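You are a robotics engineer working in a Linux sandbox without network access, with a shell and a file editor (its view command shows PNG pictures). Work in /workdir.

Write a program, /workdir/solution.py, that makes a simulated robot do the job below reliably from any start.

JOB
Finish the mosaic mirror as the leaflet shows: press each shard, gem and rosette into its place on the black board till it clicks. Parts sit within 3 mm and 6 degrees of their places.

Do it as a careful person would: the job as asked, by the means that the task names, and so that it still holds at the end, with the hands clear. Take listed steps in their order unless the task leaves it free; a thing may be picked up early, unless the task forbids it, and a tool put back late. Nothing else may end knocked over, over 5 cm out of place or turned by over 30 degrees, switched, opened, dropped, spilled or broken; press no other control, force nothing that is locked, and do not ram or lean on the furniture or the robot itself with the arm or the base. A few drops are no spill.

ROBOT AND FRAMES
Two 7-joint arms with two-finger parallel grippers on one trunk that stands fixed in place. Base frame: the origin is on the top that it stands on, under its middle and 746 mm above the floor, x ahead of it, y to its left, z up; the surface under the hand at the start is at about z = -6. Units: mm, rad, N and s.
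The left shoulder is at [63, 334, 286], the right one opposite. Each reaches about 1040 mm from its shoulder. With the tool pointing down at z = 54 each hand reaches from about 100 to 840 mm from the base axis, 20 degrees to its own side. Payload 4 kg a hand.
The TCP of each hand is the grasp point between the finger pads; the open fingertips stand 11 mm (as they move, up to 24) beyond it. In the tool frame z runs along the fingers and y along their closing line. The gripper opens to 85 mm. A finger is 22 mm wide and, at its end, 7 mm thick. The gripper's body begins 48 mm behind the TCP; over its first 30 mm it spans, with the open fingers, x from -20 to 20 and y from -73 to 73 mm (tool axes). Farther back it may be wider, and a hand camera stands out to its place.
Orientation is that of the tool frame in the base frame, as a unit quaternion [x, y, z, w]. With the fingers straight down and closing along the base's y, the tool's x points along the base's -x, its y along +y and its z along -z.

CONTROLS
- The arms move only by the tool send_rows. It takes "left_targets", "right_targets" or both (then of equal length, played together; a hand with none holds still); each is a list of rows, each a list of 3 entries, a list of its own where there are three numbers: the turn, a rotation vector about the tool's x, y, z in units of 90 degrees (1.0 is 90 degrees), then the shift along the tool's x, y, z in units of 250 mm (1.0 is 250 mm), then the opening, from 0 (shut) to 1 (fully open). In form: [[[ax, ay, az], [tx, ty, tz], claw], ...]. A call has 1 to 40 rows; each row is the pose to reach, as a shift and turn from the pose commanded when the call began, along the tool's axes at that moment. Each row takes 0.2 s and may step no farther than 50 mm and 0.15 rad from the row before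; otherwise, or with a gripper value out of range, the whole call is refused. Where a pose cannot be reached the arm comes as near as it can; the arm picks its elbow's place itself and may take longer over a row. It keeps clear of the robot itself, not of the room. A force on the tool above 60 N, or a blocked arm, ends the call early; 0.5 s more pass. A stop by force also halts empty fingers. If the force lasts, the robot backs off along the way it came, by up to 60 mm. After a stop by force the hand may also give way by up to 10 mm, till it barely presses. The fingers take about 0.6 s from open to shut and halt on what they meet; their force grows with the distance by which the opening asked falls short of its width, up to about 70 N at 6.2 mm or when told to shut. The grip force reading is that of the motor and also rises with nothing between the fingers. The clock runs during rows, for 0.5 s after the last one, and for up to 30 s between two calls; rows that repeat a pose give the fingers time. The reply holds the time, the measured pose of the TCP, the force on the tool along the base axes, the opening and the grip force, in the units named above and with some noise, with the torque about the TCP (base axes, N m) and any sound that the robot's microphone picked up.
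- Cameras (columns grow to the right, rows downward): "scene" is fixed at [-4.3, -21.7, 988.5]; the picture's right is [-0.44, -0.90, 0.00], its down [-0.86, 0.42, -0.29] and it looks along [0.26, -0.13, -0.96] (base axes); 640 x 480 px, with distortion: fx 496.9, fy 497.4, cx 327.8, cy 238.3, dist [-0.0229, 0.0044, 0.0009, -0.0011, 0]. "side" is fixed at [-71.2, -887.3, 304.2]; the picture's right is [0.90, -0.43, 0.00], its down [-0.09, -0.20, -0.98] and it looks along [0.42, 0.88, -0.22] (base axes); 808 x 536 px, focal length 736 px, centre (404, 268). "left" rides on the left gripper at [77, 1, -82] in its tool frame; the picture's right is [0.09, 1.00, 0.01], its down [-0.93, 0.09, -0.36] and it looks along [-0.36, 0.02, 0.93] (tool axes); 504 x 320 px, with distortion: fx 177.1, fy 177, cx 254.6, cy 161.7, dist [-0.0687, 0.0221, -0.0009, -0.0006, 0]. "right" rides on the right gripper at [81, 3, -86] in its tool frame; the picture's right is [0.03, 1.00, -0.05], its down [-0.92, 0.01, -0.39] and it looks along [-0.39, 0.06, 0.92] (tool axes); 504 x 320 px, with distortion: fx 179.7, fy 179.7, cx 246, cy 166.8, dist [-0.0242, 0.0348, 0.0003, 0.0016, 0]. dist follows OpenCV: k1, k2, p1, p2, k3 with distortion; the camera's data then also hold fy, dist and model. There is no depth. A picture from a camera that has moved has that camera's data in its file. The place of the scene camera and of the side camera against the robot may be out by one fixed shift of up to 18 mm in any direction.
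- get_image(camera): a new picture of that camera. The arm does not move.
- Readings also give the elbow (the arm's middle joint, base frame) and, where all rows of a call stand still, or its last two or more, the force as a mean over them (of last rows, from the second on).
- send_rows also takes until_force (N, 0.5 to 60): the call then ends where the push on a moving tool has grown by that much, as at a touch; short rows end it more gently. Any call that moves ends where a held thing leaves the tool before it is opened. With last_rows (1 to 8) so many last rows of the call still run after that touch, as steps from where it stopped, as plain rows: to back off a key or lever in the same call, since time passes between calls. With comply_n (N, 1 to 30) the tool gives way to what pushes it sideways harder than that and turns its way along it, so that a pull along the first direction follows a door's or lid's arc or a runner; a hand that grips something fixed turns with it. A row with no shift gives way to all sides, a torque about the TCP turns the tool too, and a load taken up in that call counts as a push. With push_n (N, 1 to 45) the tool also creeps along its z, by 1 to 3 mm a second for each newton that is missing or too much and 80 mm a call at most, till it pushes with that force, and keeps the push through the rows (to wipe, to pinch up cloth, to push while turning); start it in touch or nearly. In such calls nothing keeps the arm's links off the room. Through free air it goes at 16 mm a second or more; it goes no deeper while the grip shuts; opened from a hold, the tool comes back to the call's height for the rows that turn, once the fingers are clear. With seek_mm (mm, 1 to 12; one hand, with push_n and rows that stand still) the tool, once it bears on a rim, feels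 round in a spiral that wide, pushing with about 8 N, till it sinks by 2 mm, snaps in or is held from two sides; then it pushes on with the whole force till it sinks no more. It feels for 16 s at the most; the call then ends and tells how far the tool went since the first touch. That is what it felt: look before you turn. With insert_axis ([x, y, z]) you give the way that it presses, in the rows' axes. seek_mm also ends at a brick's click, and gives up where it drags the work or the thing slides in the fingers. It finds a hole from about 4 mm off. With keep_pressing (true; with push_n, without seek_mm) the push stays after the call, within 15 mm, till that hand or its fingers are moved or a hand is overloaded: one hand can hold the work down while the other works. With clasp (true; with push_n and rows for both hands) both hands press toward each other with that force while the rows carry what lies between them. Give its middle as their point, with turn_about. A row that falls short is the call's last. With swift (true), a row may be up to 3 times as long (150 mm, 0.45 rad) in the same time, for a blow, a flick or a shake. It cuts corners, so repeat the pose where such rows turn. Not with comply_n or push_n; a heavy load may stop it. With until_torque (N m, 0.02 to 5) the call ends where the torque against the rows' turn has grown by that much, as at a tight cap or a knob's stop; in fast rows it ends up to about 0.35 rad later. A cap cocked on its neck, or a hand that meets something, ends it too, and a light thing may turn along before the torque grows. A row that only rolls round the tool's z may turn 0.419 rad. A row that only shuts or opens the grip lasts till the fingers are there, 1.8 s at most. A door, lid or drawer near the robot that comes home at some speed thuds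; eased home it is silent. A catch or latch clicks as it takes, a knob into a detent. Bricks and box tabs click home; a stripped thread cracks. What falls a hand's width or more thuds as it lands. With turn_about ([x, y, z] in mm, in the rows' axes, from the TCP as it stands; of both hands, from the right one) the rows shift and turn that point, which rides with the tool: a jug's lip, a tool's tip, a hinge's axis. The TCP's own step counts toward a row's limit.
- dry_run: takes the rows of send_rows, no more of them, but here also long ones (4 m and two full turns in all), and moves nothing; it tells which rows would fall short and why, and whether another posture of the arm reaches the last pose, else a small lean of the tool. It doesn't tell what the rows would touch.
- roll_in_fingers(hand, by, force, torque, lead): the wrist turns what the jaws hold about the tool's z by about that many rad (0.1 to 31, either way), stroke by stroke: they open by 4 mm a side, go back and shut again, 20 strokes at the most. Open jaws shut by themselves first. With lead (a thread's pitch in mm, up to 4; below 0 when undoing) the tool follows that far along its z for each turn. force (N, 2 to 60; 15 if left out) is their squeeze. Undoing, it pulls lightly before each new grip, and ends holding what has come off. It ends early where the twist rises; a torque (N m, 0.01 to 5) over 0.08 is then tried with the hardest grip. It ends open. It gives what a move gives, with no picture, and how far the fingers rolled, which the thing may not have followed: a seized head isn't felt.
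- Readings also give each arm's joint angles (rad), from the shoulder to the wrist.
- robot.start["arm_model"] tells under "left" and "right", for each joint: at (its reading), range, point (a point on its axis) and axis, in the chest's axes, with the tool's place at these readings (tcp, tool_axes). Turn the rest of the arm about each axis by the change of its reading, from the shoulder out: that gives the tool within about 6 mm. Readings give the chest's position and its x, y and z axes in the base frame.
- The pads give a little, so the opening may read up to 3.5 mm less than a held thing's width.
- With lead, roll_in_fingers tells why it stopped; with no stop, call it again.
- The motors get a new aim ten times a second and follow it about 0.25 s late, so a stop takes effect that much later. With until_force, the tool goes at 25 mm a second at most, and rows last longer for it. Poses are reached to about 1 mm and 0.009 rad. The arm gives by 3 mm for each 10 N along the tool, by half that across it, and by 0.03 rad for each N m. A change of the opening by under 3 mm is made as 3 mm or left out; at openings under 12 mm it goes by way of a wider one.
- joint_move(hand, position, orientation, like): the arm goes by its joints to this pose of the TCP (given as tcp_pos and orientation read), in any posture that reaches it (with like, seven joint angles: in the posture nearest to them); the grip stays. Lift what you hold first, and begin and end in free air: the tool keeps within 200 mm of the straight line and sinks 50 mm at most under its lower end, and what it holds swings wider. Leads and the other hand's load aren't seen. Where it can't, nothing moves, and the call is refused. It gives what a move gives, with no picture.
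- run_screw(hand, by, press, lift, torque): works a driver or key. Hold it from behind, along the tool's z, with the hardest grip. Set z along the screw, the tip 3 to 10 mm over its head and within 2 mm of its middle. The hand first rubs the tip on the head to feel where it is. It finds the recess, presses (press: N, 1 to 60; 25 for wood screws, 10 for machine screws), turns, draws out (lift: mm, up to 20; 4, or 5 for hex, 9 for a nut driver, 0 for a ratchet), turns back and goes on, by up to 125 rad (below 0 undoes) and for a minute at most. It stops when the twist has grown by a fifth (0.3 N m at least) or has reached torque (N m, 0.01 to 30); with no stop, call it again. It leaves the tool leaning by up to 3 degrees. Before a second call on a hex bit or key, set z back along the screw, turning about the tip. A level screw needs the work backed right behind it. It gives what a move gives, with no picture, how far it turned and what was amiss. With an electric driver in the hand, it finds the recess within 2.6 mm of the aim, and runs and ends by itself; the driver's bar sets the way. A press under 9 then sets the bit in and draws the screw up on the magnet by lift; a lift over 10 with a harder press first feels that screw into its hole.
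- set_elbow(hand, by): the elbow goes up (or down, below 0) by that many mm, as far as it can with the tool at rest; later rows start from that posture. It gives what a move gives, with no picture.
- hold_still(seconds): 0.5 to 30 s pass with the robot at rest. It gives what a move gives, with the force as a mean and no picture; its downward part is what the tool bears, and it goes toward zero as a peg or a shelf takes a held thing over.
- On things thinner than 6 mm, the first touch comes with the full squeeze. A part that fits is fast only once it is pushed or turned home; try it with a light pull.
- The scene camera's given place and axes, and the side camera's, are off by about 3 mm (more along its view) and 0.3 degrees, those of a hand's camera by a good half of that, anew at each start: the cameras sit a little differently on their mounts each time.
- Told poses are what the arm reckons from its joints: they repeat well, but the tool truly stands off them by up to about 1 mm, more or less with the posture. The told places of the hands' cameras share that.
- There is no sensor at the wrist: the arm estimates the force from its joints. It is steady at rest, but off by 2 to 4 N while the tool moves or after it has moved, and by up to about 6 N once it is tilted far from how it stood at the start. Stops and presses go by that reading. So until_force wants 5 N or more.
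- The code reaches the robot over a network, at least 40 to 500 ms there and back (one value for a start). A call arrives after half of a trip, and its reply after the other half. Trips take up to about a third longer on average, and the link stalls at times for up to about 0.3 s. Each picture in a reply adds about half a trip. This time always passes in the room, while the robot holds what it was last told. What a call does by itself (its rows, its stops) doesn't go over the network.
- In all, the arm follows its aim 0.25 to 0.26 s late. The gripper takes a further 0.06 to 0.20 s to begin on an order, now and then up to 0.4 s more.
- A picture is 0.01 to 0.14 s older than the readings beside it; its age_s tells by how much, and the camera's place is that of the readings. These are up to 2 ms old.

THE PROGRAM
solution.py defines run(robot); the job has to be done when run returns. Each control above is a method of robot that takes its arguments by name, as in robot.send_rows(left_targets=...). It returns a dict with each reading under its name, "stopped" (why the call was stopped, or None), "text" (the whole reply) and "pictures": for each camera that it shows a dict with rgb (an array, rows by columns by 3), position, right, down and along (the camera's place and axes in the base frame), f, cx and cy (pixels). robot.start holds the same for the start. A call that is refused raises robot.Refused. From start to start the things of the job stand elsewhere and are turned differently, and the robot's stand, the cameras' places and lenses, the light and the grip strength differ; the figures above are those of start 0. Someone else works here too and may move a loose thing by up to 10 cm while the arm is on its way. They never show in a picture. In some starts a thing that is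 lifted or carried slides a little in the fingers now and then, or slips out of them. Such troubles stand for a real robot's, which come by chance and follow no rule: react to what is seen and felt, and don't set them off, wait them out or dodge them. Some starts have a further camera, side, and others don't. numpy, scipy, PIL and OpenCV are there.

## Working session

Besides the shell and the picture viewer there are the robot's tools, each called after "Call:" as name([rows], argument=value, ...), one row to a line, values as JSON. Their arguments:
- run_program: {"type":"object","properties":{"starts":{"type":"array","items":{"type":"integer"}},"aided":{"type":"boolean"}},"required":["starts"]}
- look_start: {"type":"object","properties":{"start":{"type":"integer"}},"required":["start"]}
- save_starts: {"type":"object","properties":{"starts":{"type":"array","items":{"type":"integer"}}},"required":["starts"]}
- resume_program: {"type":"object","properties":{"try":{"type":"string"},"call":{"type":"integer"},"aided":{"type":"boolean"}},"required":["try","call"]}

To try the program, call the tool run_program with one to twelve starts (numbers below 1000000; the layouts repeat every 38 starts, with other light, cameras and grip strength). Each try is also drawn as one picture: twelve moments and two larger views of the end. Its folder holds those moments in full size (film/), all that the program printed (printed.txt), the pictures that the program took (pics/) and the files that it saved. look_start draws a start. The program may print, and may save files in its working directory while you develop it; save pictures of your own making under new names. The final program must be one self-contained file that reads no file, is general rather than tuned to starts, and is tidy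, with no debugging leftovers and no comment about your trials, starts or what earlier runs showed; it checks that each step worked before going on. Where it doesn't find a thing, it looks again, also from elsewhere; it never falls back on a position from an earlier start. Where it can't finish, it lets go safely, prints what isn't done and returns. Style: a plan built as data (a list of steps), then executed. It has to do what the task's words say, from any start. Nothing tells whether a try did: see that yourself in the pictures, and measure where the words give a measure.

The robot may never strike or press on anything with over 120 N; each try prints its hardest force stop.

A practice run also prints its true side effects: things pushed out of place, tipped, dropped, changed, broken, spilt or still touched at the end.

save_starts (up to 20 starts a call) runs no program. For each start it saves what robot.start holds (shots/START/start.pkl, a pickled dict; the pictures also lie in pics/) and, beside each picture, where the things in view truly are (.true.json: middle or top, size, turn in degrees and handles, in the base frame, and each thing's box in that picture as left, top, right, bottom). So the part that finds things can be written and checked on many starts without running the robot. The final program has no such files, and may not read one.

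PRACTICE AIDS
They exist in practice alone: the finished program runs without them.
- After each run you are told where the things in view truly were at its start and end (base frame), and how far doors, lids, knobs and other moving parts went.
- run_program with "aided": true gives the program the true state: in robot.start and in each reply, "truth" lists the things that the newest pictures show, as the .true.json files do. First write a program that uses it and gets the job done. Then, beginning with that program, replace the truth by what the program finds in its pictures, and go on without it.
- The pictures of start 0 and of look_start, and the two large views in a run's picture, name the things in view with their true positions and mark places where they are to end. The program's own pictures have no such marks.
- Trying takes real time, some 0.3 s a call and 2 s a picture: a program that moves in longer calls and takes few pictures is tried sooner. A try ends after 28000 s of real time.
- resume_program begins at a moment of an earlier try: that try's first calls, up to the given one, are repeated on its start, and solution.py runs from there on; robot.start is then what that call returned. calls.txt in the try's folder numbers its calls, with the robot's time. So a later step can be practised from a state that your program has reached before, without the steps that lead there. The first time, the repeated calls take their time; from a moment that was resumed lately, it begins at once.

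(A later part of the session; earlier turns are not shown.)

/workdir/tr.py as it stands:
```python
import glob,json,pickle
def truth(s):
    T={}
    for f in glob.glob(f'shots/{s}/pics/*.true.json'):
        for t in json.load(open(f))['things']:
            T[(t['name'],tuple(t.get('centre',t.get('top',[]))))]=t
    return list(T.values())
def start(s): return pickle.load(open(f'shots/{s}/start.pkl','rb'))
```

```bash
cd /workdir && python3 -c "
from tr import *
import numpy as np
for s in range(38):
    T=truth(s)
    out=[]
    for t in T:
        if t['name'].split()[-1] in('shard','gem','rosette'):
            c=np.array(t['centre'][:2]); dl=np.linalg.norm(c-[60,330]); dr=np.linalg.norm(c-[60,-330])
            if min(dl,dr)<250: out.append((t['name'][:3],int(c[0]),int(c[1]),int(min(dl,dr)),int(max(dl,dr))))
    print(s,out)
for s in range(40):
  for t in truth(s):
    if 'tray' in t['name']: print(s,t['name'],t['centre'],t['size'],t['yaw'],t['foot_top_z'])
" | cut -c1-200
cat > solution.py <<'E'
import numpy as np, pickle, time
from scipy.spatial.transform import Rotation as Rot
def down(yaw,tilt=0):
    return Rot.from_euler('z',yaw).as_matrix()@np.diag([-1.,1,-1])@Rot.from_euler('y',tilt).as_matrix()
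def run(robot):
    st=robot.start
    cmd={h:[np.array(st[h+'_tcp_pos']),Rot.from_quat(st[h+'_orientation']).as_matrix()] for h in('left','right')}
    log=[]
    def move(h,p,R,g=1.0,**kw):
        p0,R0=cmd[h]; p=np.array(p,float)
        rv=Rot.from_matrix(R0.T@R).as_rotvec(); d=R0.T@(p-p0)
        n=int(max(1,np.ceil(np.linalg.norm(d)/45),np.ceil(np.linalg.norm(rv)/.14)))
        rows=[[list(rv*k/n/(np.pi/2)),list(d*k/n/250),g] for k in range(1,n+1)]
        t=time.time()
        r=robot.send_rows(**{h+'_targets':rows+rows[-1:]},**kw)
        cmd[h]=[p,R]
        print(h,p,r[h+'_tcp_pos'],r['stopped'],r['t'],list(r['pictures']),round(time.time()-t,1),r[h+'_joint angles'])
        return r
    def pic(c):
        t=time.time()
        r=robot.get_image(camera=c); log.append(r); print('pic',c,time.time()-t); return r
    T={t['name']:t for t in st['truth']}
    b=np.array(T['black mirror board']['centre'])
    r=move('left',[420,330,330],down(0)); print(r['text'])
    move('right',[400,-260,300],down(0))
    for dx,dy,z,yaw,tilt in [(0,0,200,0,0),(80,0,120,0,0),(40,0,70,0,.4),(40,-80,50,0,.4),(40,80,50,0,.4),(0,0,50,0,.4),(90,0,50,0,.4),(0,70,60,1.57,0),(0,-70,60,-1.57,0)]:
        if yaw<0: move('right',b+[0,0,z],down(0))
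        move('right',b+[dx,dy,z],down(yaw,tilt)); r=pic('right')
    print(r['text'])
    move('right',b+[0,0,100],down(0))
    for n in ['blue shard','green shard','white gem','gold rosette']:
        t=[t for t in st['truth'] if t['name']==n and t['centre'][1]<-100][0]
        c=np.array(t['centre'])
        move('right',c+[30,0,130],down(0))
        if n!='green shard':move('right',c+[30,0,35],down(0))
        pic('right')
        move('right',c+[30,0,130],down(0))
    for n in ['yellow shard','red shard','pink shard','purple shard','white gem','gold rosette']:
        t=min([t for t in st['truth'] if t['name']==n and t['centre'][1]>-100],key=lambda t:t['centre'][1])
        c=np.array(t['centre'])
        move('left',c+[50,0,130],down(0))
        move('left',c+[50,0,45 if n not in('yellow shard',) else 80],down(0))
        pic('left')
        move('left',c+[50,0,130],down(0))
    r=robot.dry_run(left_targets=[[[0,0,0],[1.2,0.5,0.3],1]]); print(r['text'], r.keys())
    pic('scene')
    pickle.dump(log,open('log.pkl','wb'))
E
```

```text
0 [('tea', 255, -445, 226, 799), ('ora', 200, -359, 142, 703), ('gre', 283, 218, 249, 591), ('red', 115, 201, 140, 533), ('whi', 305, -315, 245, 689)]
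1 [('yel', 166, 279, 117, 618), ('tea', 241, -302, 183, 657), ('ora', 137, -230, 126, 565), ('gre', 309, -325, 249, 700), ('red', 258, 399, 209, 755)]
2 [('yel', 254, 209, 228, 572), ('ora', 184, -222, 164, 565), ('red', 183, 419, 151, 759)]
3 [('tea', 217, -454, 200, 799), ('ora', 142, -428, 127, 762)]
4 [('yel', 203, 149, 230, 499), ('tea', 246, -383, 193, 736), ('ora', 240, -227, 207, 585), ('red', 163, 265, 121, 603)]
5 [('yel', 241, 307, 182, 662), ('tea', 206, -340, 146, 685), ('ora', 156, -229, 139, 567), ('gre', 300, -356, 241, 726), ('red', 243, 426, 206, 777)]
6 [('tea', 142, -473, 164, 807), ('ora', 158, -412, 127, 748), ('gre', 227, -501, 239, 847), ('whi', 260, -375, 205, 732)]
7 [('ora', 276, -352, 217, 715), ('red', 152, 190, 167, 528)]
8 [('yel', 244, -167, 245, 529), ('pin', 296, 393, 244, 760), ('ora', 254, 265, 204, 625), ('red', 186, 365, 130, 706)]
9 [('yel', 250, 227, 216, 588), ('pin', 282, -312, 222, 679), ('tea', 175, -321, 115, 661), ('ora', 163, -220, 150, 559), ('red', 279, 410, 233, 771)]
10 [('blu', 218, -410, 177, 756), ('yel', 211, 162, 225, 514), ('ora', 198, -264, 152, 609), ('red', 222, 301, 164, 651)]
11 [('yel', 204, 240, 169, 587), ('ora', 175, -238, 147, 579), ('red', 267, 370, 210, 729), ('whi', 252, -348, 192, 704)]
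12 [('tea', 218, -372, 163, 719), ('ora', 181, -255, 142, 597), ('red', 187, 292, 132, 634)]
13 [('pin', 276, 233, 236, 603), ('ora', 262, -333, 202, 693), ('red', 130, 224, 127, 558)]
14 [('yel', 271, 237, 230, 604), ('tea', 300, -312, 240, 685), ('ora', 197, -237, 165, 583), ('gre', 281, 361, 223, 725), ('red', 164, 340, 104, 678)]
15 [('yel', 263, -306, 204, 667), ('ora', 183, 118, 245, 464), ('gre', 269, 253, 222, 619), ('red', 114, 211, 130, 543)]
16 [('yel', 171, -293, 117, 632), ('tea', 209, -394, 162, 739), ('gre', 291, -391, 238, 757), ('red', 188, 276, 138, 619)]
17 [('ora', 274, -337, 214, 700), ('red', 139, 231, 126, 566)]
18 [('yel', 141, 218, 138, 553), ('pin', 304, 301, 245, 676), ('tea', 243, -371, 187, 724), ('ora', 198, -246, 161, 592), ('red', 180, 390, 134, 729)]
19 [('ora', 96, -460, 134, 790)]
20 [('yel', 291, 288, 234, 659), ('tea', 273, -292, 216, 657), ('ora', 168, -192, 175, 533), ('red', 240, 447, 214, 797)]
21 [('yel', 251, 214, 223, 576), ('tea', 268, -403, 220, 761), ('ora', 170, -364, 115, 702), ('red', 225, 380, 172, 728)]
22 [('yel', 154, 164, 190, 502), ('tea', 283, -403, 234, 766), ('ora', 207, -321, 147, 667), ('red', 175, 298, 119, 638)]
23 [('tea', 258, -361, 200, 718), ('ora', 185, -275, 136, 617), ('red', 254, 343, 194, 700)]
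24 [('yel', 287, -298, 229, 667), ('ora', 253, 220, 222, 582)]
25 [('ora', 181, -362, 125, 702), ('red', 108, 181, 156, 513)]
26 [('yel', 189, -298, 132, 641), ('tea', 197, -393, 150, 735), ('pur', 295, -292, 238, 664), ('gre', 261, -361, 203, 719), ('red', 243, 326, 183, 681)]
27 [('yel', 282, 281, 227, 650), ('ora', 303, -273, 249, 650), ('red', 171, 285, 119, 624)]
28 [('yel', 209, 197, 199, 547), ('pin', 291, -385, 237, 751), ('tea', 184, -392, 138, 732), ('ora', 182, -310, 123, 651), ('red', 252, 298, 194, 656)]
29 [('ora', 161, 260, 122, 598), ('gre', 256, 253, 210, 615), ('red', 271, -311, 211, 674)]
30 [('yel', 206, 276, 155, 623), ('tea', 226, -432, 194, 779), ('ora', 182, -315, 122, 656)]
31 [('pin', 287, 277, 233, 648), ('ora', 197, -347, 138, 690), ('red', 92, 236, 99, 566)]
32 [('tea', 152, -531, 221, 865), ('ora', 70, -468, 138, 798), ('red', 199, 169, 212, 517)]
33 [('yel', 179, 117, 243, 462), ('tea', 267, -409, 221, 767), ('ora', 178, -328, 118, 668), ('red', 196, 263, 151, 608)]
34 [('ora', 280, -356, 221, 720), ('red', 130, 215, 134, 549)]
35 [('yel', 182, 120, 242, 466), ('tea', 202, -496, 218, 838), ('ora', 143, -372, 93, 706), ('pur', 301, -378, 245, 747), ('red', 238, 250, 195, 606)]
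36 [('yel', 194, 216, 175, 562), ('pin', 292, -344, 232, 712), ('tea', 183, -344, 123, 685), ('ora', 112, -225, 117, 557), ('red', 205, 337, 145, 682)]
37 [('yel', 172, 222, 155, 563), ('pin', 271, -313, 211, 676), ('red', 172, 388, 126, 726), ('whi', 219, 312, 160, 661), ('gol', 192, -322, 132, 665), ('gol', 221, 228, 190, 580), ('gol', 209, -176, 2
2 second shard tray [381.0, -239.0, 1.0] [242.0, 302.0, 13.0] -84.0 [-6.0, 7.0]
8 first shard tray [329.0, 336.0, 4.0] [233.0, 291.0, 12.0] -84.0 [-2.0, 11.0]
9 first shard tray [398.0, 259.0, -4.0] [229.0, 286.0, 12.0] -101.0 [-10.0, 2.0]
12 first shard tray [363.0, 206.0, -2.0] [238.0, 297.0, 13.0] -96.0 [-9.0, 4.0]
14 second shard tray [386.0, -225.0, 2.0] [220.0, 276.0, 12.0] -83.0 [-4.0, 8.0]
24 second shard tray [412.0, -347.0, 2.0] [237.0, 297.0, 13.0] -82.0 [-4.0, 9.0]
28 second shard tray [296.0, -335.0, 6.0] [232.0, 290.0, 12.0] -99.0 [-1.0, 12.0]
30 first shard tray [340.0, 192.0, 6.0] [227.0, 284.0, 12.0] -89.0 [0.0, 12.0]
32 first shard tray [352.0, 54.0, 5.0] [232.0, 291.0, 12.0] -100.0 [-2.0, 11.0]
35 first shard tray [364.0, 107.0, -1.0] [216.0, 270.0, 12.0] -95.0 [-6.0, 5.0]
```

Call:
run_program(starts=[3], aided=true)

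```text
start 3: the program ran to its end; ended at 95 s after 63 calls; force stops 0; side effects: none; picture: runs/003_start3/film.png
truly, at the start (base frame, mm): black mirror board middle [347.0, -131.0, 9.0], turned -94.0 degrees; blue shard middle [374.0, -306.0, 21.0], turned 124.0 degrees; yellow shard middle [284.0, 213.0, 20.0], turned 18.0 degrees; pink shard middle [392.0, 185.0, 20.0], turned -55.0 degrees; teal shard middle [217.0, -454.0, 20.0], turned -91.0 degrees; orange shard middle [142.0, -428.0, 7.0], turned -50.0 degrees; purple shard middle [401.0, 53.0, 20.0], turned -170.0 degrees; green shard middle [366.0, -466.0, 20.0], turned 1.0 degrees; red shard middle [283.0, 80.0, 20.0], turned 78.0 degrees; white gem middle [489.0, 112.0, 20.0], turned -137.0 degrees; white gem middle [436.0, -435.0, 20.0], turned -115.0 degrees; gold rosette middle [487.0, 214.0, 15.0], turned 168.0 degrees; gold rosette middle [448.0, -333.0, 15.0], turned 49.0 degrees; gold rosette middle [476.0, 56.0, 15.0], turned 160.0 degrees; gold rosette middle [437.0, -493.0, 15.0], turned -35.0 degrees; mirror leaflet middle [630.0, -168.0, 132.0], turned -92.0 degrees
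truly, at the end (base frame, mm): black mirror board middle [347.0, -131.0, 9.0], turned -94.0 degrees; blue shard middle [374.0, -306.0, 21.0], turned 124.0 degrees; yellow shard middle [284.0, 213.0, 20.0], turned 18.0 degrees; pink shard middle [392.0, 185.0, 20.0], turned -55.0 degrees; teal shard middle [217.0, -454.0, 20.0], turned -91.0 degrees; orange shard middle [142.0, -428.0, 7.0], turned -50.0 degrees; purple shard middle [401.0, 53.0, 20.0], turned -170.0 degrees; green shard middle [366.0, -466.0, 20.0], turned 1.0 degrees; red shard middle [283.0, 80.0, 20.0], turned 78.0 degrees; white gem middle [489.0, 112.0, 20.0], turned -137.0 degrees; white gem middle [436.0, -435.0, 20.0], turned -115.0 degrees; gold rosette middle [487.0, 214.0, 15.0], turned 168.0 degrees; gold rosette middle [448.0, -333.0, 15.0], turned 49.0 degrees; gold rosette middle [476.0, 56.0, 15.0], turned 160.0 degrees; gold rosette middle [437.0, -493.0, 15.0], turned -35.0 degrees; second shard tray middle [337.0, -407.0, 5.0], turned -94.0 degrees
 57.1 [] 1.0 [-0.583, 0.853, -0.894, 1.922, 0.911, 0.836, 2.327]
pic right 0.7433431148529053
right [ 478. -333.  145.] [478.1, -333.0, 145.1] None 59.6 [] 1.2 [-0.681, 0.71, -1.059, 1.827, 0.717, 1.044, 2.477]
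left [334. 213. 150.] [333.3, 212.9, 149.9] None 61.9 [] 1.4 [-0.098, 0.276, -0.6, 2.19, 0.232, 0.737, 2.482]
left [334. 213. 100.] [333.8, 212.9, 99.7] None 63.5 [] 0.9 [-0.005, 0.398, -0.515, 2.264, 0.368, 0.559, 2.347]
pic left 0.7295677661895752
left [334. 213. 150.] [333.8, 213.2, 150.1] None 65.7 [] 1.0 [-0.113, 0.279, -0.618, 2.19, 0.239, 0.737, 2.477]
left [333.  80. 150.] [332.6, 79.7, 150.2] None 67.5 [] 1.1 [0.283, 0.429, -0.609, 1.976, 0.33, 0.834, 2.065]
left [333.  80.  65.] [332.8, 80.4, 65.4] None 69.1 [] 0.9 [0.403, 0.592, -0.463, 2.075, 0.471, 0.578, 1.941]
pic left 0.7756879329681396
left [333.  80. 150.] [333.0, 79.7, 150.2] None 71.3 [] 1.0 [0.283, 0.429, -0.609, 1.977, 0.328, 0.831, 2.066]
left [442. 185. 150.] [442.7, 185.5, 150.3] None 73.4 [] 1.2 [-0.04, 0.496, -0.562, 1.855, 0.333, 0.885, 2.459]
left [442. 185.  65.] [442.1, 184.9, 65.4] None 75.0 [] 0.9 [0.037, 0.648, -0.466, 1.95, 0.464, 0.651, 2.344]
pic left 0.7148761749267578
left [442. 185. 150.] [441.7, 185.4, 150.5] None 77.1 [] 1.0 [-0.056, 0.499, -0.585, 1.859, 0.349, 0.887, 2.443]
left [451.  53. 150.] [450.9, 52.7, 149.9] None 78.9 [] 1.1 [0.276, 0.63, -0.538, 1.616, 0.368, 1.0, 2.208]
left [451.  53.  65.] [451.0, 52.8, 65.2] None 80.4 [] 0.9 [0.314, 0.759, -0.476, 1.702, 0.457, 0.794, 2.135]
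pic left 0.7620096206665039
left [451.  53. 150.] [451.0, 53.2, 150.4] None 82.7 [] 1.0 [0.264, 0.632, -0.557, 1.618, 0.38, 1.002, 2.199]
left [539. 112. 150.] [538.7, 112.1, 149.7] None 84.5 [] 1.0 [0.126, 0.721, -0.524, 1.438, 0.382, 1.086, 2.419]
left [539. 112.  65.] [538.8, 112.3, 64.9] None 86.0 [] 0.9 [0.15, 0.838, -0.476, 1.524, 0.454, 0.892, 2.361]
pic left 0.7137575149536133
left [539. 112. 150.] [539.2, 111.9, 150.1] None 88.2 [] 1.0 [0.12, 0.724, -0.538, 1.436, 0.394, 1.087, 2.409]
left [526.  56. 145.] [526.3, 56.1, 144.6] None 89.8 [] 0.9 [0.239, 0.759, -0.531, 1.384, 0.401, 1.107, 2.309]
left [526.  56.  60.] [526.2, 56.2, 59.9] None 91.3 [] 0.9 [0.269, 0.869, -0.466, 1.468, 0.449, 0.913, 2.271]
pic left 0.7237060070037842
left [526.  56. 145.] [525.8, 55.8, 145.6] None 93.5 [] 1.1 [0.243, 0.756, -0.524, 1.386, 0.394, 1.103, 2.314]
every row is in reach dict_keys(['stopped', 'text', 'every row is in reach', 'truth', 'pictures'])
pic scene 0.7785675525665283
```

```bash
cd /workdir; ls runs/003_start3 runs/003_start3/pics; head -80 runs/003_start3/printed.txt | cut -c1-200; head -5 runs/003_start3/calls.txt | cut -c1-300; python3 -c "
import pickle,cv2,numpy as np
L=pickle.load(open('runs/003_start3/log.pkl','rb'))
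ims=[cv2.resize(list(r['pictures'].values())[0]['rgb'][:,:,::-1],(1008,640),interpolation=cv2.INTER_CUBIC) for r in L]
for i in range(5):
    q=ims[4*i:4*i+4]
    cv2.imwrite(f'v/e{i}.png',np.vstack([np.hstack(q[:2]),np.hstack(q[2:])]))
"
```

```text
runs/003_start3:
calls.txt
film
film.png
log.pkl
pics
printed.txt
solution.py

runs/003_start3/pics:
000_left.json
000_left.png
000_right.json
000_right.png
000_scene.json
000_scene.png
000_side.json
000_side.png
005_right.json
005_right.png
007_right.json
007_right.png
009_right.json
009_right.png
012_right.json
012_right.png
014_right.json
014_right.png
017_right.json
017_right.png
019_right.json
019_right.png
022_right.json
022_right.png
026_right.json
026_right.png
031_right.json
031_right.png
035_right.json
035_right.png
040_right.json
040_right.png
045_right.json
045_right.png
050_left.json
050_left.png
055_left.json
055_left.png
060_left.json
060_left.png
065_left.json
065_left.png
070_left.json
070_left.png
075_left.json
075_left.png
078_scene.json
078_scene.png
left [420. 330. 330.] [419.6, 329.9, 330.0] None 2.1 [] 1.2 [-0.449, 0.155, -0.522, 1.637, 0.079, 1.37, 3.056]
t: 2.1
left_tcp_pos: [419.6, 329.9, 330.0]
left_orientation: [-0.001, 1.0, 0.0, 0.0]
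left_contact_force: [-0.6, 0.4, 1.0]
left_torque: [-0.29, -0.31, 0.1]
left_grip_width: 85.2
left_finger_force: 0.0
left_joint angles: [-0.449, 0.155, -0.522, 1.637, 0.079, 1.37, 3.056]
left_elbow: [113.0, 363.0, 702.1]
right_tcp_pos: [476.9, -260.1, 243.6]
right_orientation: [-0.001, 1.0, -0.001, 0.001]
right_contact_force: [-0.1, 0.1, 0.0]
right_torque: [-0.02, -0.04, 0.0]
right_grip_width: 85.2
right_finger_force: 0.1
right_joint angles: [-0.538, 0.56, -1.1, 1.646, 0.522, 1.262, 2.48]
right_elbow: [243.0, -449.0, 644.9]
left joints allow a turn about the tool's z of: [0.0, -6.109]
chest position: [0.1, -0.1, 285.8]
chest axes: [[1.0, 0.0, 0.0], [0.0, 1.0, 0.0], [0.0, 0.0, 1.0]]
right [ 400. -260.  300.] [399.8, -259.6, 299.9] None 3.8 [] 1.0 [-0.78, 0.33, -1.281, 1.74, 0.33, 1.316, 2.574]
right [ 347. -131.  209.] [346.9, -131.3, 208.9] None 5.8 [] 1.1 [-0.223, 0.426, -1.114, 1.934, 0.443, 1.056, 2.061]
pic right 0.7147831916809082
right [ 427. -131.  129.] [426.3, -131.1, 129.0] None 8.2 [] 1.1 [-0.103, 0.674, -0.916, 1.852, 0.654, 0.951, 2.032]
pic right 0.5479073524475098
right [ 387. -131.   79.] [387.0, -130.6, 79.5] None 10.6 [] 1.1 [-0.105, 0.958, -0.918, 1.662, 0.499, 1.196, 2.192]
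pic right 0.5788264274597168
right [ 387. -211.   59.] [386.8, -210.9, 59.0] None 12.9 [] 1.1 [-0.279, 0.955, -0.897, 1.772, 0.56, 1.143, 2.295]
pic right 0.5722410678863525
right [387. -51.  59.] [386.6, -50.0, 59.4] None 15.5 [] 1.3 [0.086, 1.038, -0.89, 1.529, 0.497, 1.194, 2.1]
pic right 0.559877872467041
right [ 347. -131.   59.] [346.8, -131.1, 58.8] None 17.7 [] 1.0 [-0.099, 0.946, -0.909, 1.808, 0.52, 1.065, 2.121]
pic right 0.7141122817993164
right [ 437. -131.   59.] [437.2, -131.4, 58.9] None 20.0 [] 1.2 [-0.082, 1.047, -0.88, 1.496, 0.534, 1.267, 2.264]
pic right 0.5587418079376221
right [347. -61.  69.] [347.2, -60.6, 69.2] None 24.2 [] 2.3 [0.031, 0.944, -1.18, 1.986, 1.068, 1.021, 2.967]
pic right 0.8858950138092041
right [ 347. -131.   69.] [346.8, -131.3, 68.6] None 28.4 [] 2.1 [-0.002, 0.688, -0.866, 2.135, 0.843, 0.705, 1.7]
right [ 347. -201.   69.] [346.9, -201.0, 69.0] None 32.0 [] 2.3 [0.072, 0.503, -0.457, 2.248, 0.476, 0.482, 0.667]
pic right 0.7029614448547363
taken
right [ 347. -131.  109.] [347.3, -131.3, 108.7] None 36.2 [] 2.2 [-0.084, 0.62, -0.976, 2.091, 0.728, 0.81, 1.801]
right [ 404. -306.  151.] [404.1, -306.6, 151.2] None 38.4 [] 1.3 [-0.74, 0.579, -1.145, 2.044, 0.66, 0.944, 2.381]
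right [ 404. -306.   56.] [404.0, -306.2, 56.1] None 40.1 [] 1.5 [-0.55, 0.731, -0.887, 2.155, 0.93, 0.7, 2.155]
pic right 0.5791499614715576
right [ 404. -306.  151.] [404.4, -305.8, 150.7] None 42.5 [] 1.2 [-0.733, 0.576, -1.136, 2.046, 0.658, 0.939, 2.382]
right [ 396. -466.  150.] [395.8, -466.5, 150.0] None 44.5 [] 1.2 [-1.18, 0.646, -1.175, 1.991, 0.717, 1.0, 2.793]
pic right 0.7025220394134521
right [ 396. -466.  150.] [395.9, -466.4, 149.9] None 46.5 [] 0.9 [-1.178, 0.646, -1.175, 1.991, 0.719, 1.0, 2.791]
right [ 466. -435.  150.] [465.3, -435.9, 150.4] None 48.8 [] 1.4 [-0.944, 0.723, -1.098, 1.815, 0.731, 1.075, 2.71]
right [ 466. -435.   55.] [466.4, -435.2, 55.2] None 51.3 [] 1.6 [-0.843, 0.86, -0.927, 1.909, 0.918, 0.866, 2.569]
pic right 0.7256593704223633
right [ 466. -435.  150.] [466.0, -435.5, 150.5] None 53.7 [] 1.2 [-0.944, 0.726, -1.103, 1.813, 0.737, 1.079, 2.705]
right [ 478. -333.  145.] [478.4, -332.8, 145.5] None 55.4 [] 1.0 [-0.681, 0.714, -1.066, 1.824, 0.723, 1.049, 2.471]
right [ 478. -333.   50.] [477.8, -333.0, 49.6] None 57.1 [] 1.0 [-0.583, 0.853, -0.894, 1.922, 0.911, 0.836, 2.327]
pic right 0.7433431148529053
right [ 478. -333.  145.] [478.1, -333.0, 145.1] None 59.6 [] 1.2 [-0.681, 0.71, -1.059, 1.827, 0.717, 1.044, 2.477]
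left [334. 213. 150.] [333.3, 212.9, 149.9] None 61.9 [] 1.4 [-0.098, 0.276, -0.6, 2.19, 0.232, 0.737, 2.482]
left [334. 213. 100.] [333.8, 212.9, 99.7] None 63.5 [] 0.9 [-0.005, 0.398, -0.515, 2.264, 0.368, 0.559, 2.347]
pic left 0.7295677661895752
left [334. 213. 150.] [333.8, 213.2, 150.1] None 65.7 [] 1.0 [-0.113, 0.279, -0.618, 2.19, 0.239, 0.737, 2.477]
left [333.  80. 150.] [332.6, 79.7, 150.2] None 67.5 [] 1.1 [0.283, 0.429, -0.609, 1.976, 0.33, 0.834, 2.065]
left [333.  80.  65.] [332.8, 80.4, 65.4] None 69.1 [] 0.9 [0.403, 0.592, -0.463, 2.075, 0.471, 0.578, 1.941]
pic left 0.7756879329681396
left [333.  80. 150.] [333.0, 79.7, 150.2] None 71.3 [] 1.0 [0.283, 0.429, -0.609, 1.977, 0.328, 0.831, 2.066]
left [442. 185. 150.] [442.7, 185.5, 150.3] None 73.4 [] 1.2 [-0.04, 0.496, -0.562, 1.855, 0.333, 0.885, 2.459]
left [442. 185.  65.] [442.1, 184.9, 65.4] None 75.0 [] 0.9 [0.037, 0.648, -0.466, 1.95, 0.464, 0.651, 2.344]
pic left 0.7148761749267578
left [442. 185. 150.] [441.7, 185.4, 150.5] None 77.1 [] 1.0 [-0.056, 0.499, -0.585, 1.859, 0.349, 0.887, 2.443]
left [451.  53. 150.] [450.9, 52.7, 149.9] None 78.9 [] 1.1 [0.276, 0.63, -0.538, 1.616, 0.368, 1.0, 2.208]
left [451.  53.  65.] [451.0, 52.8, 65.2] None 80.4 [] 0.9 [0.314, 0.759, -0.476, 1.702, 0.457, 0.794, 2.135]
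pic left 0.7620096206665039
left [451.  53. 150.] [451.0, 53.2, 150.4] None 82.7 [] 1.0 [0.264, 0.632, -0.557, 1.618, 0.38, 1.002, 2.199]
left [539. 112. 150.] [538.7, 112.1, 149.7] None 84.5 [] 1.0 [0.126, 0.721, -0.524, 1.438, 0.382, 1.086, 2.419]
left [539. 112.  65.] [538.8, 112.3, 64.9] None 86.0 [] 0.9 [0.15, 0.838, -0.476, 1.524, 0.454, 0.892, 2.361]
pic left 0.7137575149536133
left [539. 112. 150.] [539.2, 111.9, 150.1] None 88.2 [] 1.0 [0.12, 0.724, -0.538, 1.436, 0.394, 1.087, 2.409]
left [526.  56. 145.] [526.3, 56.1, 144.6] None 89.8 [] 0.9 [0.239, 0.759, -0.531, 1.384, 0.401, 1.107, 2.309]
left [526.  56.  60.] [526.2, 56.2, 59.9] None 91.3 [] 0.9 [0.269, 0.869, -0.466, 1.468, 0.449, 0.913, 2.271]
1 2.1 s send_rows
2 3.8 s send_rows
3 5.8 s send_rows
4 6.2 s get_image
5 8.2 s send_rows
```

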